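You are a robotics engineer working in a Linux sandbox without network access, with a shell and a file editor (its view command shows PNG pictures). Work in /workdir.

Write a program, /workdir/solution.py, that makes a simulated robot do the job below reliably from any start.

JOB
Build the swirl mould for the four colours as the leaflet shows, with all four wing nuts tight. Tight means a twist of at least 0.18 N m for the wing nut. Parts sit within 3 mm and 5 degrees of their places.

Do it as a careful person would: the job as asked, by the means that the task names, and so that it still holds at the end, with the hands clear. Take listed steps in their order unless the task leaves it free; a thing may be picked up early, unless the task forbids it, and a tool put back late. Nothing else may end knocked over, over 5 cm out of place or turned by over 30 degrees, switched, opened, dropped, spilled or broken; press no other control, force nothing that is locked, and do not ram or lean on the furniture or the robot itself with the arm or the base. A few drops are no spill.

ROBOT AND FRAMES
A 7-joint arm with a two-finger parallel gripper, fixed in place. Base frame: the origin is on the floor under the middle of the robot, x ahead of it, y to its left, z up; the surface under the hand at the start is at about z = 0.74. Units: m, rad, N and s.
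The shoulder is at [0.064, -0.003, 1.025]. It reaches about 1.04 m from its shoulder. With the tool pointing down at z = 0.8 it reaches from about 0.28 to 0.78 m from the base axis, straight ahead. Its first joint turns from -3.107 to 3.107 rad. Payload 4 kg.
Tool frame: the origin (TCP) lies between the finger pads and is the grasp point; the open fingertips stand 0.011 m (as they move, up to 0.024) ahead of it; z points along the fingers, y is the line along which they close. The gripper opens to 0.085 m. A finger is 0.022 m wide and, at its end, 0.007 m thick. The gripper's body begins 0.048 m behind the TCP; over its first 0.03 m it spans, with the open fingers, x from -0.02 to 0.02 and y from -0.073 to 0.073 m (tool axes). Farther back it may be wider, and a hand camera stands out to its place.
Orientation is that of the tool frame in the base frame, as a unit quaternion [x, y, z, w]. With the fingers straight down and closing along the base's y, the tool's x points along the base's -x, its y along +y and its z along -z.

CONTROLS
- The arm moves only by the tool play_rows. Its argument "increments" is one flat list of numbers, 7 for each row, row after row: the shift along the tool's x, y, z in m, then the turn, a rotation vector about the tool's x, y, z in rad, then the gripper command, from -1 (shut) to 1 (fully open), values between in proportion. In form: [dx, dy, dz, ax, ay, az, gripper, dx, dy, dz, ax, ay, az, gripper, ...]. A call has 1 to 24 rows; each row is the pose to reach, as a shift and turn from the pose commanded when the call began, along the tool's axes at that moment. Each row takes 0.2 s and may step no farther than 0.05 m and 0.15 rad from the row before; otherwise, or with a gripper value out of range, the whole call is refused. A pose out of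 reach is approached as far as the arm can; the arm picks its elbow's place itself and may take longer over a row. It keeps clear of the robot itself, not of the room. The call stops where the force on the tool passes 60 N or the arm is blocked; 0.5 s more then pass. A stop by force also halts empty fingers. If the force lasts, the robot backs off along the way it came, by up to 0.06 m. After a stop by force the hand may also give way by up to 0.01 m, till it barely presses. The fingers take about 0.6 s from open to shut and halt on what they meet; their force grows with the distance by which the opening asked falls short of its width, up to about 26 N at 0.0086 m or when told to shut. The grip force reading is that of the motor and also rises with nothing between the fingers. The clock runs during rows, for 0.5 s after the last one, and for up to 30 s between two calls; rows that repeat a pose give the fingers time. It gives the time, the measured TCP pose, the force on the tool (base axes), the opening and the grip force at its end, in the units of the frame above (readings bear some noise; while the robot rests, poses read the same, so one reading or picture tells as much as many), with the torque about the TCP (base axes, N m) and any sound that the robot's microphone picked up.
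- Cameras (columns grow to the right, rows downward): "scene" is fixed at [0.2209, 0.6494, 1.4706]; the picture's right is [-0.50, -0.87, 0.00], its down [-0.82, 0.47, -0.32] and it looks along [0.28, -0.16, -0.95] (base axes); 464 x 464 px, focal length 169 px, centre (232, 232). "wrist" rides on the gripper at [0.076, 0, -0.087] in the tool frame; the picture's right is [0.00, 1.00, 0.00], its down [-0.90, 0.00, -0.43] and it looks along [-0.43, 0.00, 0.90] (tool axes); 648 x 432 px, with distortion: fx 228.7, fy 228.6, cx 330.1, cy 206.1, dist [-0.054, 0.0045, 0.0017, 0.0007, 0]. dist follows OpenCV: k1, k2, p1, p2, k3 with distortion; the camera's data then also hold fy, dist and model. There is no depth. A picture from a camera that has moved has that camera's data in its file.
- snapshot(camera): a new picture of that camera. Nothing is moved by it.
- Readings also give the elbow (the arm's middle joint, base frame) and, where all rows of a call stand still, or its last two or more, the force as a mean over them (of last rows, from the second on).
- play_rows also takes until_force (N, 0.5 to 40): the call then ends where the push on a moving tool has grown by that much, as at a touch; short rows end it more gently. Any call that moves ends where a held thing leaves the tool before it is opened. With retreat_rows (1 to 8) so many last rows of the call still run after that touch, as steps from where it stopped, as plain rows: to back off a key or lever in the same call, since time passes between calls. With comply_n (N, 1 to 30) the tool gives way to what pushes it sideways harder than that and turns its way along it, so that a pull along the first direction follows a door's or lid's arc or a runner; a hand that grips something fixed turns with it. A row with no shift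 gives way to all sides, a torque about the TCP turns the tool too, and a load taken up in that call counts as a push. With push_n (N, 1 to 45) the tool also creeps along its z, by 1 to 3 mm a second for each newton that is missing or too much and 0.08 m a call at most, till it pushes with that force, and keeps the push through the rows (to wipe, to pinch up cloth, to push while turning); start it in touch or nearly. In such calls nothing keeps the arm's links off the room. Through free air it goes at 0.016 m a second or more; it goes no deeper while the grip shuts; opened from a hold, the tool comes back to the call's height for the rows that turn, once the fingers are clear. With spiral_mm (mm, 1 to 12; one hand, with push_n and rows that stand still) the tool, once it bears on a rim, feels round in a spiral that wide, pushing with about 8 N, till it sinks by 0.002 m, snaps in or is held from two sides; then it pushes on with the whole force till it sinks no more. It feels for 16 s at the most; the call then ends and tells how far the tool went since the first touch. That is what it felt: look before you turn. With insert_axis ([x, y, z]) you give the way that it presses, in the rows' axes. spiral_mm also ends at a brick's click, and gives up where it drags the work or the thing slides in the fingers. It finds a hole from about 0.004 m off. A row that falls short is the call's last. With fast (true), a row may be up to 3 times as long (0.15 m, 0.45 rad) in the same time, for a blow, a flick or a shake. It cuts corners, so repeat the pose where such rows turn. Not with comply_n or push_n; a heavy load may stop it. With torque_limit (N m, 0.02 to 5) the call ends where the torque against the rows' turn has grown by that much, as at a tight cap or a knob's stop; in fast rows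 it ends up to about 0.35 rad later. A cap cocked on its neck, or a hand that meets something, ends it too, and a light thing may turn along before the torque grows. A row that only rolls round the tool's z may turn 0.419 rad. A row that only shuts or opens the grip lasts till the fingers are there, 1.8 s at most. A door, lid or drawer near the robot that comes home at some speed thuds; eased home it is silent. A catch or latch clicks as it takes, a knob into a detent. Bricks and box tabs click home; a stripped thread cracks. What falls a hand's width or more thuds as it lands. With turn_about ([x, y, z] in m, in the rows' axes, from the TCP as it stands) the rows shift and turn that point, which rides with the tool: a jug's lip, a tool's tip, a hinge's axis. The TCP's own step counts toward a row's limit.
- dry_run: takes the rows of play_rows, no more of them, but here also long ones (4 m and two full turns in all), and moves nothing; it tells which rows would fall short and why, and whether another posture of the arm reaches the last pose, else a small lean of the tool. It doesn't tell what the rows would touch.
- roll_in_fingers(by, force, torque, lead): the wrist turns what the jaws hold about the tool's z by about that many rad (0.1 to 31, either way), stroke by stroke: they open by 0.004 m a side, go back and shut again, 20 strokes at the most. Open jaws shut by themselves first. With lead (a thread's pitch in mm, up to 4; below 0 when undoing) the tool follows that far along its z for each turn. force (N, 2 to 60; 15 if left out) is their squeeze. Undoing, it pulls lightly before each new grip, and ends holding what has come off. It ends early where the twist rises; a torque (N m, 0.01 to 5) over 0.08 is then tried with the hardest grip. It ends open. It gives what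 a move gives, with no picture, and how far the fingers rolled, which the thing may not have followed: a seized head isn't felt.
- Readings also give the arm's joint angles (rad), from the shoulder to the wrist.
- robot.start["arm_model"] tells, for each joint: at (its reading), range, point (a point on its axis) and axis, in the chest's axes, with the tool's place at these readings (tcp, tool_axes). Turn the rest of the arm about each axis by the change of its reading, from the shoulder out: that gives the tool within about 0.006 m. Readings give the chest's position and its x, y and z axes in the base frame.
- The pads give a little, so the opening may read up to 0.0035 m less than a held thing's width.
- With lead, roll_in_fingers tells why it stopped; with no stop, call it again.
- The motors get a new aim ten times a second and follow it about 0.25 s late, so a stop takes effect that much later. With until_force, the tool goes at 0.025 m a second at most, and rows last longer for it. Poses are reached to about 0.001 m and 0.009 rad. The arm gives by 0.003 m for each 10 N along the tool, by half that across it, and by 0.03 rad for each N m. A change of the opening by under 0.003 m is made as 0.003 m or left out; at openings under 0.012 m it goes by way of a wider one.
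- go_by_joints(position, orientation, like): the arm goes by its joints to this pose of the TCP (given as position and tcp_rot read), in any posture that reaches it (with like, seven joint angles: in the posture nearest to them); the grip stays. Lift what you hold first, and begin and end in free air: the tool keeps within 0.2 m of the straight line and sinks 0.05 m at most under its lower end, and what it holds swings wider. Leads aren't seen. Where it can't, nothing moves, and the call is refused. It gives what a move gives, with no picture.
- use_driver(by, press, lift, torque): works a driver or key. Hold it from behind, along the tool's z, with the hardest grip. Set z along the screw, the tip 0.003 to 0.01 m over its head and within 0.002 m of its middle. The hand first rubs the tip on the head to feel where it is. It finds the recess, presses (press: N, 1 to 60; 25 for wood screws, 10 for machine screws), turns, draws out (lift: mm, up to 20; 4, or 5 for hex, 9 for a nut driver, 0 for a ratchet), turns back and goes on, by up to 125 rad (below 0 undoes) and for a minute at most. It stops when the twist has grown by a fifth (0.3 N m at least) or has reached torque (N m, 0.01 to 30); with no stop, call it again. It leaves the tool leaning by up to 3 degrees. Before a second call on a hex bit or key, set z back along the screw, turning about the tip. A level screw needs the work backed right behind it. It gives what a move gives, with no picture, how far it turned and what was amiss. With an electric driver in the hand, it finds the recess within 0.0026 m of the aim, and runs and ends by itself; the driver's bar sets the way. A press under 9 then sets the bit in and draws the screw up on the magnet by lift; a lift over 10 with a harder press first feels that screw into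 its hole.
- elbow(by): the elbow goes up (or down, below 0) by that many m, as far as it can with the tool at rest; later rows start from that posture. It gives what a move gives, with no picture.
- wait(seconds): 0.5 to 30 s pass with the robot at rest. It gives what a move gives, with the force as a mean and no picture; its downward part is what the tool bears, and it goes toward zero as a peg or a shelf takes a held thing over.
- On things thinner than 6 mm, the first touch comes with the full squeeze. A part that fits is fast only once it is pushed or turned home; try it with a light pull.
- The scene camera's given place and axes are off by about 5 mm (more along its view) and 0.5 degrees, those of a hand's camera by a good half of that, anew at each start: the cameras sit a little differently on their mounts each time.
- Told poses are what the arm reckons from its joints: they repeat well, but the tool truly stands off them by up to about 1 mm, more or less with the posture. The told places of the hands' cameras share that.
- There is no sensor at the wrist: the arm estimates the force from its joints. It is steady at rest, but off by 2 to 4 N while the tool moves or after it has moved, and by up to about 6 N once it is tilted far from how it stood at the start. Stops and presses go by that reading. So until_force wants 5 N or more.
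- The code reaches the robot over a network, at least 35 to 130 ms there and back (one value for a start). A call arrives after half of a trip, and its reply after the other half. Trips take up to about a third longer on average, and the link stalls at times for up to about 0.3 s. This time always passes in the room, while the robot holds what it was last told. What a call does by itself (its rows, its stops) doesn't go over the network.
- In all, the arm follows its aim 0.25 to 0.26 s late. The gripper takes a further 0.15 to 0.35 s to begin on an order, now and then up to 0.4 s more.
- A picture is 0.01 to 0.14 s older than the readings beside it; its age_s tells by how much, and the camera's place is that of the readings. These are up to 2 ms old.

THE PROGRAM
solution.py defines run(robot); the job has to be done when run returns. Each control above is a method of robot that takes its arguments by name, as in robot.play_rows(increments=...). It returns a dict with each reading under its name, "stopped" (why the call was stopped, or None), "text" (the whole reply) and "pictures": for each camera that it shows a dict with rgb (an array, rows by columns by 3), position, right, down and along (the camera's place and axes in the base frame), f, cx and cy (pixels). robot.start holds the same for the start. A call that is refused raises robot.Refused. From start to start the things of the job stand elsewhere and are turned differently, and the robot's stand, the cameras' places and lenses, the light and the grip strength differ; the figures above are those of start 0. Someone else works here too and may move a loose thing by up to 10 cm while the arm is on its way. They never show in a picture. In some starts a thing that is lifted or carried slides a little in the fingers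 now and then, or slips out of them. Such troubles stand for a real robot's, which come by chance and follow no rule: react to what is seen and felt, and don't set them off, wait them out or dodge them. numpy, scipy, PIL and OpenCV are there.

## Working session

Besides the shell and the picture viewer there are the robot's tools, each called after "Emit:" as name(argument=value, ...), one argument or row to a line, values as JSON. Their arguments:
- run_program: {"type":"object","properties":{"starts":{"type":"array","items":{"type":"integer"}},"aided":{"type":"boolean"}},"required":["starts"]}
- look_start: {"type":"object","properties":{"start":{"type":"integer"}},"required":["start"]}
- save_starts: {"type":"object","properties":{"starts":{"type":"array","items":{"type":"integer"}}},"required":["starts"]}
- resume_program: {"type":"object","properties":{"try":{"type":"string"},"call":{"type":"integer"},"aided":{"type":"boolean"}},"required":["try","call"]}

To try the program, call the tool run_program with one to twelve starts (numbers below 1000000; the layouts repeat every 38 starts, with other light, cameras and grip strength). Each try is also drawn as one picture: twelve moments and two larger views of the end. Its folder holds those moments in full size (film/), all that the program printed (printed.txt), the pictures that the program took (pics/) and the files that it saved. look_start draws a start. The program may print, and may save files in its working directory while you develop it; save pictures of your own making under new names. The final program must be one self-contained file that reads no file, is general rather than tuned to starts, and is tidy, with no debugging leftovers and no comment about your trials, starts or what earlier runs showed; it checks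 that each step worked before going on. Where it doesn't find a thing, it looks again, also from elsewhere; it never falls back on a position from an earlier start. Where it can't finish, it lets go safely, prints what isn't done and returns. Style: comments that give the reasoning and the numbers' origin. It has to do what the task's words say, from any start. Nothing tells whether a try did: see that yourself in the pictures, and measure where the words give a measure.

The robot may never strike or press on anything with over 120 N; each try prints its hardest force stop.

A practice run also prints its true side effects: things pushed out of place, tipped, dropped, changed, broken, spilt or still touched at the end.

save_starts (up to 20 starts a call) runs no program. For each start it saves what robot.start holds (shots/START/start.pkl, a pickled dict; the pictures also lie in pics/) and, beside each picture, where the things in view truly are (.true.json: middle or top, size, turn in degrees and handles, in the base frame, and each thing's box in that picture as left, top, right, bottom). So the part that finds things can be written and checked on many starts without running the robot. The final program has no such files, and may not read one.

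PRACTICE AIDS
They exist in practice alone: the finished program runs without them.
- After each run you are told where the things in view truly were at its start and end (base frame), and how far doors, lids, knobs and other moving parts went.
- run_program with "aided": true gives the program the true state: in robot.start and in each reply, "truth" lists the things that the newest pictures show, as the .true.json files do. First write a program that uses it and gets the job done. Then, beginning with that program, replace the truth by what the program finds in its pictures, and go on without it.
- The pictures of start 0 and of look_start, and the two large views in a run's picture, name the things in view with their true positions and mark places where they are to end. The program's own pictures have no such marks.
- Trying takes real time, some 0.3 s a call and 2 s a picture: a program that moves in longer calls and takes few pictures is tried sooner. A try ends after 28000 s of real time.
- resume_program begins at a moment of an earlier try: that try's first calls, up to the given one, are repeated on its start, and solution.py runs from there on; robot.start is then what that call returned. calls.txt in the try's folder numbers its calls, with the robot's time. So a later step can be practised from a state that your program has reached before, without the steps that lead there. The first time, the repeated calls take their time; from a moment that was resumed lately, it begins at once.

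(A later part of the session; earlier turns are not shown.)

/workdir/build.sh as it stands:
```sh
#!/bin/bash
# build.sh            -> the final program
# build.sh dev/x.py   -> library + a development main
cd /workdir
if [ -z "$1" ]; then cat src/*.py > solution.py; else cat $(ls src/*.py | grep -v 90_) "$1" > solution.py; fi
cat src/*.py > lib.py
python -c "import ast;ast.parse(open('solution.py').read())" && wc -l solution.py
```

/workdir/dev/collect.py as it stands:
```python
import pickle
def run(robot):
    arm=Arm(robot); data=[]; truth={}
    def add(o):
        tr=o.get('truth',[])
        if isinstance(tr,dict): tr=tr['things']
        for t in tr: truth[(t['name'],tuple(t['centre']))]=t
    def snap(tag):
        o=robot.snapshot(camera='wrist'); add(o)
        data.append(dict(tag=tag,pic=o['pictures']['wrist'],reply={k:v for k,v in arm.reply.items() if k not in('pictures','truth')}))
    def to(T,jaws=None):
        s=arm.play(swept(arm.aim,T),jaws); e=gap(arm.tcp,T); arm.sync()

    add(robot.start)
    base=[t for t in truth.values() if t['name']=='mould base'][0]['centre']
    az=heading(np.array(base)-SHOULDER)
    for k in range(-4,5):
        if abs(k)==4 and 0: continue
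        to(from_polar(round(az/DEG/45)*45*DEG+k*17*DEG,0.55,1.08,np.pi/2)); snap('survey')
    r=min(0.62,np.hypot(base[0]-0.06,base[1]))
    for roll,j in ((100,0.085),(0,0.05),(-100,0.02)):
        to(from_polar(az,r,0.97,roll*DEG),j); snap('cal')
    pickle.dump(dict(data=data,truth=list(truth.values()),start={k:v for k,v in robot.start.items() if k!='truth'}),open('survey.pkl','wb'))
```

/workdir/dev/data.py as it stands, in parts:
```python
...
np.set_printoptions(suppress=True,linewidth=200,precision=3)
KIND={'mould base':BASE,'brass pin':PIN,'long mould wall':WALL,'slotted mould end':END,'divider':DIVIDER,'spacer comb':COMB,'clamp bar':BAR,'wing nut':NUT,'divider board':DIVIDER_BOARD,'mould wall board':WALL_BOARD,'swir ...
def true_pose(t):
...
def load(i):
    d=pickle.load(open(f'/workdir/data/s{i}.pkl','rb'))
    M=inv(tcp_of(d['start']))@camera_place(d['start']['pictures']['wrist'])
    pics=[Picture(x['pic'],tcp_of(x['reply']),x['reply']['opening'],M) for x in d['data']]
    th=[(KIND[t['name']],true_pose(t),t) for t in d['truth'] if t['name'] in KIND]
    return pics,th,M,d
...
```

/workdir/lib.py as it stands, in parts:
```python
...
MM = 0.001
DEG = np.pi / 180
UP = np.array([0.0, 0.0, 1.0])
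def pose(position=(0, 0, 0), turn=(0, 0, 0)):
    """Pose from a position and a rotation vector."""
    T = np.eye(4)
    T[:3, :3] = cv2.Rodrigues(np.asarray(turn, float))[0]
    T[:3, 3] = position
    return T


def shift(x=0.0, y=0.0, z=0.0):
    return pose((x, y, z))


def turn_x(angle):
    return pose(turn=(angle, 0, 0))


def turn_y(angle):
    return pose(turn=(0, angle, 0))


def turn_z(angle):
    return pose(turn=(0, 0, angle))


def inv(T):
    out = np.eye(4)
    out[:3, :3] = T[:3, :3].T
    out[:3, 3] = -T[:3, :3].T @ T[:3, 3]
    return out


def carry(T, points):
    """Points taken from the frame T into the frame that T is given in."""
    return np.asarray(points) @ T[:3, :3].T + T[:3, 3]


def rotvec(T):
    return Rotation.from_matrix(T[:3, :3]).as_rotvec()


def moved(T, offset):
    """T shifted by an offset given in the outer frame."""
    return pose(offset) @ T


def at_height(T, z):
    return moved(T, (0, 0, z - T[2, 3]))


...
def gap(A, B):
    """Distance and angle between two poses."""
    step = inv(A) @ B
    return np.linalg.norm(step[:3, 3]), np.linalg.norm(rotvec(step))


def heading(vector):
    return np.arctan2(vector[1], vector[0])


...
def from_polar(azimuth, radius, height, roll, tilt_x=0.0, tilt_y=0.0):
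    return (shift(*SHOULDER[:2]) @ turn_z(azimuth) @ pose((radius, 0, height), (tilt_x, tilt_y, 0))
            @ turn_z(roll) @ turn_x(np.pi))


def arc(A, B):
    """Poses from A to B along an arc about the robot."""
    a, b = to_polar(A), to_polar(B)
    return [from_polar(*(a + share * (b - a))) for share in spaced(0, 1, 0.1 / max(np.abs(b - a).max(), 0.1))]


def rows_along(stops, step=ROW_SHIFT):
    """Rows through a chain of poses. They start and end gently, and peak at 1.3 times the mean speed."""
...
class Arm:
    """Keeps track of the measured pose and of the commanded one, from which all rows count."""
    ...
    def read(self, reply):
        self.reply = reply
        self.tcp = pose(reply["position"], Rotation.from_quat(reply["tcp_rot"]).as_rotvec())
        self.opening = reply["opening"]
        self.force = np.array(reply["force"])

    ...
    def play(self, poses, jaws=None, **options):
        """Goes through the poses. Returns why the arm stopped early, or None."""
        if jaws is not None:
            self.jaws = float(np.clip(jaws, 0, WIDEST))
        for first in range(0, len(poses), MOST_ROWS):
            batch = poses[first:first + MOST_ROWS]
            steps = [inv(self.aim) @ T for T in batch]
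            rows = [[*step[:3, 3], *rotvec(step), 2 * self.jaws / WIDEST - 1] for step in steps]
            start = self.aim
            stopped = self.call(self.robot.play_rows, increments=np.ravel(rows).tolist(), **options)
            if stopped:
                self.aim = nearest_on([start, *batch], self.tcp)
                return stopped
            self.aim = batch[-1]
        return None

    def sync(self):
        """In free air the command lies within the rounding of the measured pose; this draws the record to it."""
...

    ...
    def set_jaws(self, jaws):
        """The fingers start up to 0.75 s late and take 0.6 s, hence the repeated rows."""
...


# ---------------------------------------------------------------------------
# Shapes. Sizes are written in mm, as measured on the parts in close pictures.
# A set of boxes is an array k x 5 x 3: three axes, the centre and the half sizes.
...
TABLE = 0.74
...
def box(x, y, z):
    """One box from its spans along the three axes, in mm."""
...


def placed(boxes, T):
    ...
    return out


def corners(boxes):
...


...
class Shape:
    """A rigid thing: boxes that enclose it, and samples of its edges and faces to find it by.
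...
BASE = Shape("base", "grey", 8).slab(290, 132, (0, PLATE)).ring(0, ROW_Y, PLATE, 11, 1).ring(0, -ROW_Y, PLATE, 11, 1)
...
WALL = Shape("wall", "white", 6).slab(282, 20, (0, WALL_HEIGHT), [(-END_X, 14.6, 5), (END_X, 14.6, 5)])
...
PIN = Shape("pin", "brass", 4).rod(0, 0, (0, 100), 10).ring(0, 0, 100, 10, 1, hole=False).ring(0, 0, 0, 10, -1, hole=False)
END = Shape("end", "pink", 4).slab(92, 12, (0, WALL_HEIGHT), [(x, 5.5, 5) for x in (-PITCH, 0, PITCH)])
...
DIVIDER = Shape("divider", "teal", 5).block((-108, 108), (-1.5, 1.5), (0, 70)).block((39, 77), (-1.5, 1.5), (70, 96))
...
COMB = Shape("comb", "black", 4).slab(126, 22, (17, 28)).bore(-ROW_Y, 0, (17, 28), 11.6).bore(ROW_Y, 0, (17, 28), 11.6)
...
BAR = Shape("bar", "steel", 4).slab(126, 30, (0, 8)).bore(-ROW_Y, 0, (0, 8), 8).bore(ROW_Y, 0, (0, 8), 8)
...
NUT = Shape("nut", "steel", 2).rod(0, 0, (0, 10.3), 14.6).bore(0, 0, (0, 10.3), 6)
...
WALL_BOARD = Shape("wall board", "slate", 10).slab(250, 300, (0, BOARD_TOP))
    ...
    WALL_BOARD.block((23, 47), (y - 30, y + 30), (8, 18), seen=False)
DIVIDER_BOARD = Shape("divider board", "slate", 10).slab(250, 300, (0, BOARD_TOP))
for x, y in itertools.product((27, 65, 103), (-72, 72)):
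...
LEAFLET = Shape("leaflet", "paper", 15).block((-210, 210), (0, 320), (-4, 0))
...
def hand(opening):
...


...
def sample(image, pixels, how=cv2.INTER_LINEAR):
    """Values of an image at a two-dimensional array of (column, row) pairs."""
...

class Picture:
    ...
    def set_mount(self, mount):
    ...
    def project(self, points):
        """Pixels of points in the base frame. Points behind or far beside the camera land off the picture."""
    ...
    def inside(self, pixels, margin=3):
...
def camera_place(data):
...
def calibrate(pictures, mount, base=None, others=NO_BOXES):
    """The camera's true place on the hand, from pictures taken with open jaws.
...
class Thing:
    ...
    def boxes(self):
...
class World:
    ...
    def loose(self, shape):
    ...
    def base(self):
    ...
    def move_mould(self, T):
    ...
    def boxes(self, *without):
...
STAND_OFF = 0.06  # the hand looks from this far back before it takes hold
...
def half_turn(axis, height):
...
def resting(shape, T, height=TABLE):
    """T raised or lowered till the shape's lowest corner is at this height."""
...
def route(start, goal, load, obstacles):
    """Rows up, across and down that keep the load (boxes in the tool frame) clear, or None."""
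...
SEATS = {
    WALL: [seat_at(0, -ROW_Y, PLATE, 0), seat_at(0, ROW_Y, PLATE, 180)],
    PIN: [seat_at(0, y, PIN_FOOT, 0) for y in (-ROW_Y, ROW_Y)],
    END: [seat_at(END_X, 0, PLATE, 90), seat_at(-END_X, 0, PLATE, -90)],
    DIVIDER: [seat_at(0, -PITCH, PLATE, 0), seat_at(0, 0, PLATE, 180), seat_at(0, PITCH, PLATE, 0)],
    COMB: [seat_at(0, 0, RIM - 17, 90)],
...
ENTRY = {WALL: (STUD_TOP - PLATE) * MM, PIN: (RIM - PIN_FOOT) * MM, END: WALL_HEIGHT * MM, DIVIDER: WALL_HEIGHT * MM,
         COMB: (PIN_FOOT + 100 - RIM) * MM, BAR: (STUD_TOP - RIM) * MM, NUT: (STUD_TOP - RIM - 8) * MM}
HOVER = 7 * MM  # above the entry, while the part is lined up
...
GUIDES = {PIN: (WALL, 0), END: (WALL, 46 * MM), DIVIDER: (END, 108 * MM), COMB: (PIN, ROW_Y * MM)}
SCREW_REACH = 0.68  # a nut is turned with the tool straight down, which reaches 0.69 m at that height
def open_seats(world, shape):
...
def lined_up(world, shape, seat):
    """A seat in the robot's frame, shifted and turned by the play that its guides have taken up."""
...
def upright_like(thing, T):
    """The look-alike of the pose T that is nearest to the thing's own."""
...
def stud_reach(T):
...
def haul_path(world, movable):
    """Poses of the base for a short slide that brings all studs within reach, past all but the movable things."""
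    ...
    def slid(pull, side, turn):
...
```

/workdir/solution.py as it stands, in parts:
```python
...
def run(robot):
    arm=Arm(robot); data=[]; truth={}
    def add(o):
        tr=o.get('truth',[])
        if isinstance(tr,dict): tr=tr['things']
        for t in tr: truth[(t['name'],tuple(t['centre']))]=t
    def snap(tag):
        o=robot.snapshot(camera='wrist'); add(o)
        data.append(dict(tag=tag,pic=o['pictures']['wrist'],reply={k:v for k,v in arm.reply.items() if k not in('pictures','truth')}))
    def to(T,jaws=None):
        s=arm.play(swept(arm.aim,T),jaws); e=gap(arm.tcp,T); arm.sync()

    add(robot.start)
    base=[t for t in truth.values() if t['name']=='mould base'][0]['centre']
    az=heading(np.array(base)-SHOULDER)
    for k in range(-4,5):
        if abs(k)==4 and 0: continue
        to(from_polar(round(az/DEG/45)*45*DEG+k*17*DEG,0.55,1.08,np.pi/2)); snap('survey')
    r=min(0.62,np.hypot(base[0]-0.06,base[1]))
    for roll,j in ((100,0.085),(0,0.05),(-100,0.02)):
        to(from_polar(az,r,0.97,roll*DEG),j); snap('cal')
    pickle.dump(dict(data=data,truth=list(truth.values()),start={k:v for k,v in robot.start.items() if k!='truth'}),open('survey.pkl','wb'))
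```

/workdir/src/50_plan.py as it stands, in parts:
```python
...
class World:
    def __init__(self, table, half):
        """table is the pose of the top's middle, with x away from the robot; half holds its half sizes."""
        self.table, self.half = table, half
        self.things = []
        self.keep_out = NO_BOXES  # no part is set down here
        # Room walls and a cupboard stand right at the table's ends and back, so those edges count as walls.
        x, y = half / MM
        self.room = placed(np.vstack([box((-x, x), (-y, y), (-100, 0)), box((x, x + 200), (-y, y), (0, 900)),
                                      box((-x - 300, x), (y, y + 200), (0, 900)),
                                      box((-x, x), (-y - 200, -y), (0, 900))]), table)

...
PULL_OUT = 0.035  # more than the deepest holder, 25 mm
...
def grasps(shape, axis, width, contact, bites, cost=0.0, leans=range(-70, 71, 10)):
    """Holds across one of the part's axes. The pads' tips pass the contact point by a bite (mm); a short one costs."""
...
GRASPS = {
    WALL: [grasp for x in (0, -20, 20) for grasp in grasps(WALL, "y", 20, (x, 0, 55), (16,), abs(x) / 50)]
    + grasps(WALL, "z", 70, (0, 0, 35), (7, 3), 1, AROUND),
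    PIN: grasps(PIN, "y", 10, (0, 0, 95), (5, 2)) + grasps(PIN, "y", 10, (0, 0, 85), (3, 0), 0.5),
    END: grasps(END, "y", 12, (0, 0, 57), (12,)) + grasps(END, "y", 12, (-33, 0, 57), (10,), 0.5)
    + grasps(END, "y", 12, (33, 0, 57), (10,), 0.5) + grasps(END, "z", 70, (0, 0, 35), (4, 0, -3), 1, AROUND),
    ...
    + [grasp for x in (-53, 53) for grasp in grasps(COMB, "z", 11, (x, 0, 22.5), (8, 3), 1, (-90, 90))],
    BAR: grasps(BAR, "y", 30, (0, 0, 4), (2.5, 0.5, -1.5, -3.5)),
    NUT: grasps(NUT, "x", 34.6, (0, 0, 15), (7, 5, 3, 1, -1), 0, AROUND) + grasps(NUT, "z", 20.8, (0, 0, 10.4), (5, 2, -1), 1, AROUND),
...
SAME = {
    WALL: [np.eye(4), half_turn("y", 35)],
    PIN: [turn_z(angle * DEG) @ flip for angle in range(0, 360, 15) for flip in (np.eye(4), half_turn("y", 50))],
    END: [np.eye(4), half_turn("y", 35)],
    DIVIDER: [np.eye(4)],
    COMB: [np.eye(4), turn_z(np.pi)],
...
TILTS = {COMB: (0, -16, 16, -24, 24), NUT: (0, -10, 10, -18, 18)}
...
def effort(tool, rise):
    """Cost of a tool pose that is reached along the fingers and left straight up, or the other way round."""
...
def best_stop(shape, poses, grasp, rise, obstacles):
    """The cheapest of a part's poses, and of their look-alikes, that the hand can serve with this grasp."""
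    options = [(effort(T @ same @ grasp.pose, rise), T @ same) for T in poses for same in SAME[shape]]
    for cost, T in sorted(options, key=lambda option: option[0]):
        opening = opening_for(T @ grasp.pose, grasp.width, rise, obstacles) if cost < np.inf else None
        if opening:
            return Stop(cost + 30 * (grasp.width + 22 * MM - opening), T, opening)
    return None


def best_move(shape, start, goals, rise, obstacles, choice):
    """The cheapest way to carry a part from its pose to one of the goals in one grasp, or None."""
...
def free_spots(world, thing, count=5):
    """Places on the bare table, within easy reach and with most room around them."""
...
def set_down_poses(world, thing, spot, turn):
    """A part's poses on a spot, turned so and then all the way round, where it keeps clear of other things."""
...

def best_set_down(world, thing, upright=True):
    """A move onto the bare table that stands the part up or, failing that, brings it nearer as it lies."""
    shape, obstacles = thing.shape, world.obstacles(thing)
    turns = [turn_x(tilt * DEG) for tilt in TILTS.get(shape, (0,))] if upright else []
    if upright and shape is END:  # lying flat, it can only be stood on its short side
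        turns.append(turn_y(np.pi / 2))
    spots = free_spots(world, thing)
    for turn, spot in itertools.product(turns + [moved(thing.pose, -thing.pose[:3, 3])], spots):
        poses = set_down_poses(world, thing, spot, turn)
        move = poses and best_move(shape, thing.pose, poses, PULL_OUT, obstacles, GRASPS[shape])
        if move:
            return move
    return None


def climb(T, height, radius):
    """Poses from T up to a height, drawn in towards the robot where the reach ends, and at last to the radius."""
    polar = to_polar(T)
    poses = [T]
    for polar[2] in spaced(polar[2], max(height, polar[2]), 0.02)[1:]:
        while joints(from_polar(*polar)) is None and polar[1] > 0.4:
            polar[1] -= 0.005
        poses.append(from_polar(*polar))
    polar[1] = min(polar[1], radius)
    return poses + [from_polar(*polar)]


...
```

```bash
cd /workdir && python - <<'E'
s=open('src/50_plan.py').read()
s=s.replace("box((-x, x), (-y, y), (-100, 0)), box((x, x + 200)","box((-x - 300, x), (-y, y), (-100, 0)), box((x, x + 200)")
s=s.replace('''    BAR: grasps(BAR, "y", 30, (0, 0, 4), (2.5, 0.5, -1.5, -3.5)),''','''    BAR: [grasp for x in (0, -17, 17, -34, 34)
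          for grasp in grasps(BAR, "y", 30, (x, 0, 4), (2.5, 0.5, -1.5, -3.5), abs(x) / 60)],''')
s=s.replace('''    options = [(effort(T @ same @ grasp.pose, rise), T @ same) for T in poses for same in SAME[shape]]
''','''    options = [(effort(T @ same @ grasp.pose, rise) + 4 * (1 - abs(T[2, 2])), T @ same) for T in poses for same in SAME[shape]]
''')
old=s[s.index('def best_set_down('):s.index('def climb(T')]
s=s.replace(old,'''def best_set_down(world, thing):
    """A move onto the bare table that stands the part up or, failing that, brings it nearer as it lies."""
    shape, obstacles = thing.shape, world.obstacles(thing)
    upright = [turn_x(tilt * DEG) for tilt in TILTS.get(shape, (0,))]
    on_end = [turn_y(np.pi / 2)] if shape is END else []  # lying flat, an end can only be stood on its short side
    spots = free_spots(world, thing)
    for turns, spot in itertools.product((upright, on_end, [moved(thing.pose, -thing.pose[:3, 3])]), spots):
        poses = [T for turn in turns for T in set_down_poses(world, thing, spot, turn)]
        move = poses and best_move(shape, thing.pose, poses, PULL_OUT, obstacles, GRASPS[shape])
        if move:
            return move
    return None


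''')
open('src/50_plan.py','w').write(s)
E
./build.sh dev/collect.py; export OMP_NUM_THREADS=1; time python dev/sim.py
```

```text
998 solution.py
0 w0/0 H30,8 w0/0 p0/0 p0/0 e0/0 e0/0 d0/0 d0/0 d10/10 c0/0 b0/0 b20/20 ns30/42 n0/0 ns0/0 ns30/42 n0/0 ns10/62 n0/0 ns30/42 n0/0 24s
1 w0/0 ns10/10 H80,0 w20/20 p0/0 p0/0 e0/0 e10/10 d0/0 d0/0 d10/10 c10/10 b0/0 b0/0 ns30/42 n0/0 ns20/52 n0/0 ns30/42 n0/0 ns10/62 n0/0 16s
2 w0/0 w0/0 p0/0 p0/0 e0/0 e10/10 d0/0 d0/0 d10/10 c10/10 b0/0 b0/0 n0/0 ns30/42 n0/0 ns10/62 n0/0 nut!NOSTAGE !LEFT_nut
3 w0/0 H20,4 w10/10 p0/0 p0/0 e0/0 e10/10 d0/0 d0/0 d10/10 c10/10 b0/0 b0/0 ns10/10 ns30/42 n0/0 ns0/0 ns10/62 n0/0 ns30/42 n0/0 ns10/10 ns30/42 n0/0 41s
4 w0/0 H50,6 w10/10 p0/0 p10/10 e0/0 e10/10 d0/0 d10/10 d10/10 c0/0 b0/0 b0/0 n0/0 ns30/42 n0/0 ns30/42 n0/0 ns0/0 ns30/42 n0/0 21s
5 w0/0 ns10/62 H110,6 w40/40 p0/0 p0/0 e0/0 e10/10 d0/0 d10/10 d20/20 c10/10 b10/10 b0/0 n0/0 ns20/52!R2 n0/0 ns0/0 ns0/0 ns0/0 ns0/0 ns0/0 ns0/0 ns0/0 !LEFT_nut
6 w0/0 H50,0 w20/20 p0/0 p0/0 e0/0 e0/0 d0/0 d10/10 d20/20 c0/0 b10/10 b10/10 n0/0 ns20/20 ns30/42 n0/0 ns10/10 ns0/0 ns0/0 ns0/0 ns0/0 ns0/0 !LEFT_nut
7 w0/0 H70,4 w30/30 p0/0 p0/0 e0/0 e10/10 d0/0 d10/10 d20/20 c20/20 b0/0 b10/10 n0/0 ns30/42 n0/0 ns10/10 ns0/0 ns0/0 ns0/0 ns0/0 ns0/0 ns0/0 !LEFT_nut
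8 w10/10 H70,10 w20/20 p0/0 p10/10 e0/0 e10/10 d0/0 d0/0 d10/10 c10/10 b0/0 b0/0 ns30/42 n0/0 ns20/52 n0/0 ns30/42 n0/0 ns30/42 n0/0 8s
9 w0/0 w0/0 p0/0 p0/0 e0/0 e10/10 d0/0 d0/0 d0/0 c10/10 b0/0 b0/0 n0/0 ns20/52 n0/0 ns30/30 ns30/42 n0/0 ns30/42!R2 n0/0 17s
10 w0/0 w0/0 p0/0 p0/0 e0/0 e10/10 d0/0 d0/0 d10/10 comb!NOSTAGE !LEFT_comb
11 w0/0 H70,2 wall!NOSTAGE !LEFT_wall
12 w0/0 w10/10 p0/0 p0/0 e0/0 e0/0 d0/0 d10/10 d20/20 c0/0 b0/0 b0/0 ns0/0 ns0/0 ns0/0 ns0/0 ns0/0 ns0/0 ns0/0 ns0/0 !LEFT_nut
13 w0/0 w0/0 p0/0 p10/10 e0/0 e10/10 d0/0 d0/0 d0/0 c20/20 b0/0 b0/0 ns30/42 n0/0 ns30/42 n0/0 ns30/42 n0/0 ns0/0 ns30/42 n0/0 24s
14 w10/10 ns10/10 H100,54 w10/10 p0/0 p0/0 e0/0 e10/10 d0/0 d10/10 d20/20 c0/0 b10/10 b10/10 n0/0 nut!NOSTAGE ns20/52 nut!NOSTAGE ns30/20 n0/0 nut!NOSTAGE ns0/0 nut!NOSTAGE ns0/0 nut!NOSTAGE ns0/0 nut!NOSTAGE ns0/0 nut!NOSTAGE ns0/0 nut!NOSTAGE ns0/0 !LEFT_nut
15 w0/0 ns10/62 cs0/0 H80,0 w20/20 p0/0 p0/0 e0/0 e10/10 d0/0 d0/0 d10/10 c10/10 b0/0 b0/0 n0/0 n0/0 ns0/0 ns0/0 ns0/0 ns0/0 ns0/0 ns0/0 ns0/0 ns0/0 !LEFT_nut
16 w0/0 w30/30 p0/0 p0/0 e0/0 e20/20 d0/0 d0/0 d0/0 c10/10 b0/0 b0/0 ns10/10 ns30/42 n0/0 16s
17 w0/0 H32,10 w0/0 p0/0 p0/0 e0/0 e10/10 d0/0 d10/10 d30/30 c0/0 b0/0 b10/10 ns20/52 n0/0 ns20/20 ns30/42 n0/0 ns10/62 n0/0 ns20/52 n0/0 16s
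18 w0/0 w0/0 p0/0 p0/0 e0/0 e10/10 d0/0 d0/0 d10/10 c0/0 b0/0 b0/0 n0/0 ns20/52 n0/0 ns30/42 n0/0 ns30/42 n0/0 9s
19 w0/0 cs0/0 H31,4 w10/10 p0/0 p0/0 e0/0 e0/0 d0/0 d10/10 ds40/40 ds40/40 ds40/40 ds40/40 ds40/40 ds40/40 ds40/40 ds40/40 !LEFT_divider
20 w0/0 w20/20 p0/0 p0/0 e0/0 e10/10 d0/0 d0/0 d10/10 c0/0 b0/0 b0/0 n0/0 ns10/10 ns10/62 n0/0 ns10/62 n0/0 9s
21 w0/0 w10/10 e0/0 e20/20 d0/0 d0/0 d0/0 c0/0 b0/0 b0/0 ns30/42 n0/0 ns30/42 n0/0 ns10/10 ns30/42 n0/0 15s
22 w0/0 w10/10 p0/0 p0/0 e0/0 e0/0 d0/0 d0/0 d0/0 c0/0 b0/0 b0/0 n0/0 ns0/0 ns20/52 n0/0 ns10/10 ns30/42 n0/0 nut!NOSTAGE !LEFT_nut
23 w0/0 H10,0 w0/0 p0/0 p0/0 e0/0 e10/10 d0/0 d10/10 d20/20 c0/0 b0/0 b10/10 ns20/52 n0/0 ns0/0 ns10/62 n0/0 ns10/10 ns30/42 n0/0 30s
24 w0/0 w0/0 p0/0 p0/0 e0/0 e10/10 d0/0 d0/0 d0/0 c0/0 b0/0 b0/0 n0/0 ns10/62 n0/0 ns30/42 n0/0 4s
25 w0/0 w0/0 p0/0 p0/0 e0/0 e20/20 d0/0 d0/0 d0/0 c0/0 b0/0 b0/0 n0/0 ns0/0 ns0/0 ns0/0 ns0/0 ns0/0 ns0/0 ns0/0 ns0/0 !LEFT_nut
26 w0/0 H80,0 w10/10 p0/0 p0/0 e0/0 e10/10 d0/0 d10/10 d10/10 c0/0 b0/0 b0/0 ns30/42 n0/0 ns30/42 n0/0 ns30/42 n0/0 10s
27 w0/0 w0/0 p0/0 p0/0 e0/0 e20/20 d0/0 d0/0 d10/10 c10/10 b0/0 b10/10 n0/0 ns30/42 n0/0 ns30/42 n0/0 6s
28 w0/0 w0/0 p0/0 p0/0 e0/0 e10/10 d0/0 d0/0 d10/10 c0/0 b0/0 b0/0 ns10/10 ns10/10 ns10/10 ns10/10 ns10/10 ns10/10 ns10/10 ns10/10 !LEFT_nut
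29 w0/0 w10/10 p0/0 p0/0 e0/0 e10/10 d0/0 d0/0 d10/10 comb!NOSTAGE !LEFT_comb
30 w0/0 H20,14 w10/10 p0/0 p0/0 e0/0 e10/10 d0/0 d10/10 d10/10 c0/0 b0/0 b10/10 n0/0 ns30/42 n0/0 ns30/42 n0/0 8s
Still running in the background as job /tmp/bash_jobs.1000/df17e3ca0fc1 (pid 3046).
```

```bash
cd /workdir && kill -- -$(cat /tmp/bash_jobs.1000/df17e3ca0fc1/pid); cat runs/012_start12/calls.txt | head -8; ls runs/012_start12 runs/012_start12/pics | head -30; python - <<'E'
import pickle
d=pickle.load(open('/workdir/data/s0.pkl','rb'))
print(d['data'][0]['reply'])
print({k:v for k,v in d['data'][0]['pic'].items() if k!='rgb'})
E
```

```text
1 4.8 s play_rows
2 4.8 s snapshot
3 6.3 s play_rows
4 6.4 s snapshot
5 8.0 s play_rows
6 8.0 s snapshot
7 9.5 s play_rows
8 9.6 s snapshot
runs/012_start12:
calls.txt
film
film.png
pics
printed.txt
solution.py
survey.pkl

runs/012_start12/pics:
000_scene.json
000_scene.png
000_wrist.json
000_wrist.png
002_wrist.json
002_wrist.png
005_wrist.json
005_wrist.png
007_wrist.json
007_wrist.png
009_wrist.json
009_wrist.png
011_wrist.json
011_wrist.png
014_wrist.json
014_wrist.png
016_wrist.json
016_wrist.png
018_wrist.json
018_wrist.png
{'stopped': None, 'text': "time_s: 5.1\nposition: [0.5651, -0.2157, 1.08]\ntcp_rot: [0.833, 0.553, 0.002, 0.001]\nforce: [-0.7, -0.1, 0.5]\nft_torque: [0.08, 0.02, 0.02]\nopening: 0.0851\nfinger_force: 0.1\njoint angles: [-0.162, 0.613, 0.541, 0.949, -0.305, 1.644, 1.766]\nelbow: [0.3, -0.0461, 1.367]\njoints allow a turn about the tool's z of: [5.236, -1.396]\nchest position: [0.0, -0.0, 1.0246]\nchest axes: [[1.0, 0.0, 0.0], [0.0, 1.0, 0.0], [0.0, 0.0, 1.0]]", 'time_s': 5.1, 'position': [0.5651, -0.2157, 1.08], 'tcp_rot': [0.833, 0.553, 0.002, 0.001], 'force': [-0.7, -0.1, 0.5], 'ft_torque': [0.08, 0.02, 0.02], 'opening':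 0.0851, 'finger_force': 0.1, 'joint angles': [-0.162, 0.613, 0.541, 0.949, -0.305, 1.644, 1.766], 'elbow': [0.3, -0.0461, 1.367], "joints allow a turn about the tool's z of": [5.236, -1.396], 'chest position': [0.0, -0.0, 1.0246], 'chest axes': [[1.0, 0.0, 0.0], [0.0, 1.0, 0.0], [0.0, 0.0, 1.0]]}
{'position': array([ 0.5943, -0.146 ,  1.166 ]), 'right': array([ 0.9217, -0.3879,  0.0055]), 'down': array([-0.3533, -0.8331,  0.4255]), 'along': array([-0.1605, -0.3942, -0.9049]), 'f': 228.7, 'cx': 330.1, 'cy': 206.1, 'fy': 228.6, 'dist': array([-0.054 ,  0.0045,  0.0017,  0.0007,  0.    ]), 'model': 'radial', 'age_s': 0.109}
```

```bash
cd /workdir && cat > src/70_hands.py <<'E'
# ---------------------------------------------------------------------------
# Handling: look, take, carry, slide home.
# ---------------------------------------------------------------------------


class Trouble(Exception):
    """A step did not go as planned. The builder then looks again and plans anew."""


def spread(side, up, tilt, turn):
    """How far a pose may be off, from mm and degrees."""
    return np.array([side * MM, side * MM, up * MM, tilt * DEG, tilt * DEG, turn * DEG])


def joined(things, T):
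    """Several things as one shape with its origin at T."""
    whole = Shape("mould", "grey", 0)
    for thing in things:
        local = inv(T) @ thing.pose
        edges = thing.shape.edges @ local[:3, :3].T
        edges[:, 0] += local[:3, 3]
        whole.edges, whole.radii = np.vstack([whole.edges, edges]), np.append(whole.radii, thing.shape.radii)
        whole.boxes = np.vstack([whole.boxes, placed(thing.shape.boxes, local)])
    return whole


def farthest(shape, A, B, axes=(1, 1, 1)):
    """How far a shape's corners lie apart at most between two poses."""
    points = corners(shape.boxes)
    return np.linalg.norm((carry(A, points) - carry(B, points)) * axes, axis=1).max()


SEEN = 0.5  # share of its edges that a thing shows when it is where the fit has it
TOUCH = 7  # N; the force reading is off by up to 4 N on the move
CREEP = 8 * MM  # rows this short end gently at a touch


class Hands:
    def __init__(self, robot):
        self.robot = robot
        self.arm = Arm(robot)
        self.mount = inv(self.arm.tcp) @ camera_place(robot.start["pictures"]["wrist"])
        self.world = None
        self.held = None
        self.grip = None  # the held thing's pose in the tool frame

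    def look(self):
        data = self.robot.snapshot(camera="wrist")["pictures"]["wrist"]
        if self.held:
            self.held.pose = self.arm.tcp @ self.grip
        return Picture(data, self.arm.tcp, self.arm.opening, self.mount)

    def follow(self, rows, jaws=None):
        """A move through free air, which has to arrive."""
        stopped = self.arm.play(rows, jaws)
        if stopped or np.any(np.greater(gap(self.arm.tcp, rows[-1]), (4 * MM, 2 * DEG))):
            self.arm.aim = self.arm.aim if stopped else self.arm.tcp
            raise Trouble(f"the arm did not get where it should ({stopped or 'it fell short'})")
        self.arm.sync()

    def go(self, target, jaws=None):
        self.follow(rows_along([self.arm.aim, target]), jaws)

    def travel(self, goal, jaws=None):
        load = hand(max(self.arm.opening, jaws or 0))
        if self.held:
            load = np.vstack([load, placed(self.held.shape.boxes, self.grip)])
        rows = route(self.arm.aim, goal, load, self.world.obstacles(self.held))
        if not rows:
            raise Trouble("there is no clear way")
        self.follow(rows, jaws)

    def locate(self, thing, picture):
        found = fit(thing.shape, thing.pose, [picture], self.world.boxes(thing), spread(3, 1, 1.5, 3), search=10)
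        if found.support < SEEN:
            raise Trouble(f"the {thing.shape.name} is not where it was")
        thing.pose = found.pose

    def locate_held(self, picture):
        """The pads fix three of a held part's six freedoms; along them and about their normal it may have slid."""
        shape = self.held.shape
        play = np.array([3 * MM, 0.5 * MM, 3 * MM, 0.5 * DEG, 3 * DEG, 0.5 * DEG])
        found = fit(shape, picture.tool @ self.grip, [picture], self.world.boxes(self.held), play, picture.tool, 12)
        if found.support < SEEN:
            raise Trouble(f"the {shape.name} has moved in the fingers")
        self.held.pose, self.grip = found.pose, inv(picture.tool) @ found.pose

    def locate_mould(self, picture, parts=()):
        """Fits the mould as a whole, then each of these parts within its play."""
        world = self.world
        built = world.built()
        found = fit(joined(built, world.base.pose), world.base.pose, [picture], world.boxes(*built), spread(2, 0.7, 0.1, 1))
        if found.support < SEEN:
            raise Trouble("the mould is not where it was")
        world.move_mould(found.pose)
        for thing in parts:
            found = fit(thing.shape, thing.pose, [picture], world.boxes(thing), spread(0.7, 0.3, 0.5, 0.3), search=4)
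            if found.support > SEEN and found.count > 15:
                thing.pose = found.pose

    def take(self, thing, move):
        thing.pose = move.take.part
        self.travel(thing.pose @ move.grasp.pose @ shift(z=-STAND_OFF), move.take.opening)
        self.locate(thing, self.look())
        tool = thing.pose @ move.grasp.pose
        self.go(tool @ shift(z=-0.035))
        if self.arm.go(tool, step=CREEP, until_force=TOUCH) and gap(self.arm.tcp, tool)[0] > 2.5 * MM:
            raise Trouble(f"the fingers met something on their way to the {thing.shape.name}")
        self.arm.set_jaws(0)
        if not -4.5 * MM < self.arm.opening - move.grasp.width < 2 * MM:
            raise Trouble(f"the fingers missed the {thing.shape.name}")
        self.held, self.grip = thing, inv(move.grasp.pose)

    def lift(self, height):
        self.follow(rows_along([self.arm.aim, moved(self.arm.aim, height * UP)], 0.015))

    def let_go(self, opening):
        self.held.pose, self.held = self.arm.tcp @ self.grip, None
        self.arm.set_jaws(opening)
        self.follow(rows_along([self.arm.aim, self.arm.aim @ shift(z=-STAND_OFF)], 0.02))

    def sink(self, height):
        """Lowers the held part till its origin is at this height or it touches. Returns how far it stays above."""
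        above = (self.arm.tcp @ self.grip)[2, 3] - height
        self.arm.go(moved(self.arm.aim, -above * UP), step=CREEP, until_force=TOUCH)
        return (self.arm.tcp @ self.grip)[2, 3] - height

    def set_down(self, move):
        thing = self.held
        self.travel(moved(move.leave.part, PULL_OUT * UP) @ inv(self.grip))
        self.locate_held(self.look())
        self.go(moved(move.leave.part, 0.01 * UP) @ inv(self.grip))
        self.sink(move.leave.part[2, 3] - 1 * MM)
        self.let_go(move.leave.opening)
        if thing.pose[2, 2] > 0.9:
            thing.pose = resting(thing.shape, pose(thing.pose[:3, 3], heading(thing.pose[:3, 0]) * UP))

    def line_up(self, seat, same, nudge):
        """Brings the held part over its seat. Both show in the same picture, so the camera's errors cancel."""
        shape = self.held.shape
        guides = self.world.built(GUIDES[shape][0]) if shape in GUIDES else []
        for _ in range(4):
            picture = self.look()
            self.locate_held(picture)
            self.locate_mould(picture, guides)
            home = moved(lined_up(self.world, shape, seat), nudge)
            target = moved(home, (ENTRY[shape] + HOVER) * UP) @ same
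            far, angle = gap(self.held.pose, target)
            if angle > 0.5 * DEG:
                self.go(target @ inv(self.grip))
                continue
            # The arm aims in steps of half a degree. What is left of the turn is evened out about the part's foot.
            foot = inv(same)[:3, 3]
            offset = carry(target, foot) - carry(self.held.pose, foot)
            if np.hypot(*offset[:2]) > 0.5 * MM or offset[2] < -3 * MM:
                self.go(moved(self.arm.aim, self.arm.tcp[:3, 3] + offset - self.arm.aim[:3, 3]))
            if far < 3 * MM:
                break
        return home @ same

    def slide_in(self, seat, move, depth):
        """Lines the held part up and lowers it by depth past the entry. Where it catches, it tries a little aside."""
        shape = self.held.shape
        same = inv(self.world.base.pose @ seat) @ move.leave.part
        same = min(SAME[shape], key=lambda other: gap(other, same)[1])
        self.travel(moved(self.world.base.pose @ seat @ same, (ENTRY[shape] + HOVER + 0.015) * UP) @ inv(self.grip))
        for x, y in [(0, 0), (0, 0), (1, 0), (-1, 0), (0, 1), (0, -1), (1, 1), (-1, -1), (1, -1), (-1, 1)]:
            home = self.line_up(seat, same, self.world.base.pose[:3, :3] @ (x, y, 0) * 0.9 * MM)
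            entry = home[2, 3] + ENTRY[shape]
            if self.sink(entry - min(depth, 8 * MM)) < 2 * MM:
                # A long part that catches at one end turns in the fingers without any force to speak of.
                before = self.grip
                self.locate_held(self.look())
                if farthest(shape, before, self.grip) < 3 * MM and self.sink(entry - depth - 2 * MM) < 4 * MM:
                    return home
            self.lift(entry + HOVER - (self.arm.tcp @ self.grip)[2, 3])
        raise Trouble(f"the {shape.name} does not go in")
E
cat > dev/aid.py <<'E'
import pickle, time, sys
LOG=open('log.txt','w')
def log(*a):
    print(*a,file=LOG,flush=True)
KIND={'mould base':BASE,'brass pin':PIN,'long mould wall':WALL,'slotted mould end':END,'divider':DIVIDER,'spacer comb':COMB,'clamp bar':BAR,'wing nut':NUT,'divider board':DIVIDER_BOARD,'mould wall board':WALL_BOARD,'swirl mould leaflet':LEAFLET}
def true_pose(t):
    s=KIND[t['name']]; T=pose(t['centre'],(0,0,t['yaw']*DEG))
    if s is BAR: T=T@turn_z(np.pi/2)
    if s is LEAFLET: return at_height(T,0.74)@shift(0,-0.0965,0.003)@turn_x(55*DEG)
    if t['tilt']>45: T=T@turn_x(np.pi/2)
    return T@shift(z=-t['size'][2]/2)
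def fmt(T): return f"{np.round(T[:3,3]/MM,1).tolist()} {np.round(rotvec(T)/DEG,2).tolist()}"
class Spy:
    def __init__(s,robot):
        s.r=robot; s.start=robot.start; s.Refused=robot.Refused; s.n=0; s.truth=[]
    def __getattr__(s,name):
        f=getattr(s.r,name)
        def g(**k):
            o=f(**k); s.n+=1
            if name=='snapshot':
                tr=o.get('truth',[]); s.truth=tr['things'] if isinstance(tr,dict) else tr
                log(f'#{s.n} snapshot')
            elif name=='dry_run': log(f'#{s.n} dry',o['text'])
            else:
                kk={a:b for a,b in k.items() if a!='increments'}
                log(f"#{s.n} {name} {len(k.get('increments',[]))//7} {kk or ''} t={o['time_s']} p={o['position']} F={o['force']} M={o['ft_torque']} op={o['opening']} ff={o['finger_force']} j3={o['joint angles'][2]} {o['stopped'] or ''}",{a:b for a,b in o.items() if a not in('stopped','text','time_s','position','tcp_rot','force','ft_torque','opening','finger_force','joint angles','elbow','chest position','chest axes','pictures','truth') and not a.startswith('joints allow')} or '')
            return o
        return g
_fit=fit
def fit(shape,T,*a,**k):
    f=_fit(shape,T,*a,**k)
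    log(f'   fit {shape.name} n={f.count} s={f.support:.2f} d={fmt(inv(T)@f.pose)}')
    return f
def table_from_scene(st):
    sc=st['pictures']['scene']
    p=Picture(sc,np.eye(4),0.085,camera_place(sc))
    xs=np.arange(-0.8,1.5,0.005); X,Y=np.meshgrid(xs,xs)
    px=p.project(np.dstack([X,Y,0*X+TABLE])); o=sample(p.rgb,px)*p.inside(px)[...,None]
    l=np.log(o+4); a=l[...,0]-l[...,1]; b=l[...,1]-l[...,2]
    m=((a>0.08)&(a<0.6)&(b>0.15)&(b<0.75)).astype(np.uint8)
    m=cv2.morphologyEx(m,cv2.MORPH_OPEN,np.ones((5,5)))
    n,lab,stt,c=cv2.connectedComponentsWithStats(cv2.dilate(m,np.ones((9,9))))
    k=1+np.argmax(stt[1:,4])
    pts=np.c_[X[(lab==k)&(m>0)],Y[(lab==k)&(m>0)]].astype(np.float32)
    r=cv2.minAreaRect(pts); ang=round(r[2]%90/45)%2*45*DEG
    u=np.array([np.cos(ang),np.sin(ang)]); v=np.array([-u[1],u[0]])
    far=np.percentile(pts@u,99.8); right=np.percentile(pts@v,0.3)
    return pose((*((far-0.4)*u+(right+0.66)*v),TABLE),(0,0,ang)),np.array([0.4,0.66])
def aided_survey(h):
    w=h.world=World(*table_from_scene(h.robot.start)); pics=[]; truth={}
    az=heading(w.table[:3,0])
    for a,roll in ((-30,90),(-12,90),(6,90),(24,90),(30,-90),(12,-90),(-6,-90)):
        h.follow(rows_along(arc(h.arm.aim,from_polar(az+a*DEG,0.55,1.07,roll*DEG)))); pics.append(h.look())
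        for t in h.robot.truth: truth[(t['name'],tuple(t['centre']))]=t
    w.things=[Thing(KIND[t['name']],true_pose(t)) for t in truth.values() if t['name'] in KIND]
    w.base.seat=np.eye(4)
    h.mount=calibrate(pics,h.mount,w.base.pose,w.boxes(w.base))
    for p in pics: p.set_mount(h.mount)
    for t in w.things:
        if t.shape in GRASPS or t.shape is BASE:
            inits=[t.pose]
            if t.shape is NUT and abs(t.pose[2,2])<0.5: inits.append(t.pose@half_turn('x',10.4))
            t.pose=max((fit(t.shape,T,pics,w.boxes(t),spread(2,2,3,2)) for T in inits),key=lambda f:f.support).pose
    log([t.shape.name for t in w.things])
def save_state(h,name):
    pickle.dump(dict(table=h.world.table,half=h.world.half,mount=h.mount,aim=h.arm.aim,jaws=h.arm.jaws,n=h.robot.n,
        things=[(t.shape.name,t.pose,None if t.seat is None else (-1 if t.shape is BASE else [s is t.seat for s in SEATS[t.shape]].index(True))) for t in h.world.things]),open(name,'wb'))
    log('STATE',name,'after call',h.robot.n)
def load_state(robot,name):
    d=pickle.load(open(name,'rb')); h=Hands.__new__(Hands); h.robot=robot; h.arm=Arm(robot); h.arm.aim=d['aim']; h.arm.jaws=d['jaws']; h.mount=d['mount']; h.held=h.grip=None
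    h.world=World(d['table'],d['half']); S={s.name:s for s in KIND.values()}; robot.n=d['n']
    for n,T,k in d['things']:
        t=Thing(S[n],T); t.seat=None if k is None else np.eye(4) if k<0 else SEATS[S[n]][k]; h.world.things.append(t)
    return h
E
cat > dev/main1.py <<'E'
def haul(h):
    w=h.world; mov=w.loose(NUT)+w.loose(COMB); path=haul_path(w,mov)
    wall=w.built(WALL)[0]; rel=inv(w.base.pose)@wall.pose
    move=best_move(WALL,wall.pose,[path[-1]@rel],0.01,w.obstacles(wall,w.base,*mov),GRASPS[WALL])
    h.take(wall,move); tool=inv(w.base.pose)@h.arm.aim
    log('haul',gap(path[0],path[-1]))
    h.arm.play([T@tool for T in path],until_force=25)
    w.move_mould(h.arm.tcp@inv(tool)); h.let_go(move.take.opening)
    h.locate_mould(h.look(),w.built(WALL))
def run(robot):
    robot=Spy(robot); h=Hands(robot); aided_survey(h); w=h.world
    for shape in list(SEATS)[:-1]:
        while open_seats(w,shape):
            if w.built(WALL) and stud_reach(w.base.pose)>SCREW_REACH: haul(h)
            opts=[(best_move(shape,t.pose,[w.base.pose@seat],ENTRY[shape]+HOVER,w.obstacles(t),GRASPS[shape]),t,seat) for t in w.loose(shape) for seat in open_seats(w,shape)]
            move,t,seat=min((o for o in opts if o[0]),key=lambda o:o[0].cost)
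            log('=====',shape.name,fmt(move.grasp.pose),move.take.opening,move.leave.opening)
            h.take(t,move); h.lift(PULL_OUT)
            home=h.slide_in(seat,move,ENTRY[shape]); h.let_go(move.leave.opening)
            pic=h.look(); h.locate_mould(pic,[x for x in w.built() if x is not w.base]); h.locate(t,pic); t.seat=seat
            log('RESULT',shape.name,fmt(inv(upright_like(t,w.base.pose@seat))@t.pose))
            save_state(h,f'state{len(w.built())}.pkl')
E
cat > build.sh <<'E'
#!/bin/bash
# build.sh                  -> the final program
# build.sh dev/x.py [...]   -> library + development files
cd /workdir
if [ -z "$1" ]; then cat src/*.py > solution.py; else cat $(ls src/*.py | grep -v 90_) "$@" > solution.py; fi
cat src/*.py > lib.py
python -c "import ast;ast.parse(open('solution.py').read())" && wc -l solution.py
E
./build.sh dev/aid.py dev/main1.py
```

```text
1248 solution.py
```

Emit:
run_program(
  starts=[0],
  aided=true,
)

```text
start 0: the program crashed; ended at 166 s after 137 calls; force stops 0; side effects: swirl pin0 is still touched; picture: runs/013_start0/film.png
truly, at the start (base frame, m): mould base middle [0.511, 0.451, 0.796], turned 126.0 degrees; brass pin middle [0.161, 0.432, 0.798], turned -52.0 degrees; brass pin middle [0.208, 0.469, 0.798], turned -52.0 degrees; long mould wall middle [0.077, 0.659, 0.782], turned 15.0 degrees; long mould wall middle [0.215, 0.617, 0.783], turned 45.0 degrees; slotted mould end middle [0.155, 0.504, 0.783], turned 38.0 degrees; slotted mould end middle [0.273, 0.596, 0.783], turned 38.0 degrees; divider middle [0.642, 0.13, 0.796], turned 45.0 degrees; divider middle [0.669, 0.103, 0.796], turned -135.0 degrees; divider middle [0.696, 0.076, 0.796], turned 45.0 degrees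; spacer comb middle [0.342, 0.305, 0.754], turned 164.0 degrees; clamp bar middle [0.605, 0.266, 0.76], turned -45.0 degrees; clamp bar middle [0.651, 0.22, 0.76], turned -45.0 degrees; wing nut middle [0.391, 0.164, 0.747], turned 158.0 degrees; wing nut middle [0.574, 0.161, 0.755], turned -156.0 degrees; wing nut middle [0.404, 0.219, 0.747], turned 117.0 degrees
truly, at the end (base frame, m): mould base middle [0.496, 0.427, 0.796], turned 132.0 degrees; brass pin middle [0.462, 0.388, 0.89], turned 133.0 degrees; long mould wall middle [0.535, 0.461, 0.795], turned 132.0 degrees; long mould wall middle [0.457, 0.392, 0.795], turned -48.0 degrees; slotted mould end middle [0.155, 0.504, 0.783], turned 38.0 degrees; slotted mould end middle [0.273, 0.596, 0.783], turned 38.0 degrees; divider middle [0.642, 0.13, 0.796], turned 45.0 degrees; divider middle [0.669, 0.103, 0.796], turned -135.0 degrees; divider middle [0.696, 0.076, 0.796], turned 45.0 degrees; spacer comb middle [0.342, 0.305, 0.754], turned 164.0 degrees; clamp bar middle [0.605, 0.266, 0.76], turned -45.0 degrees; wing nut middle [0.391, 0.164, 0.747], turned 158.0 degrees; wing nut middle [0.404, 0.219, 0.747], turned 117.0 degrees; wing nut middle [0.466, 0.27, 0.747], turned -92.0 degrees; swirl mould leaflet middle [0.648, 0.608, 0.873], turned -47.0 degrees; divider board middle [0.623, 0.149, 0.753], turned -45.0 degrees
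Traceback (most recent call last):
  File "solution.py", line 1245, in run
    home=h.slide_in(seat,move,ENTRY[shape]); h.let_go(move.leave.opening)
  File "solution.py", line 1143, in slide_in
    home = self.line_up(seat, same, self.world.base.pose[:3, :3] @ (x, y, 0) * 0.9 * MM)
  File "solution.py", line 1120, in line_up
    self.locate_mould(picture, guides)
    ~~~~~~~~~~~~~~~~~^^^^^^^^^^^^^^^^^
  File "solution.py", line 1069, in locate_mould
    raise Trouble("the mould is not where it was")
<run_path>.Trouble: the mould is not where it was
```

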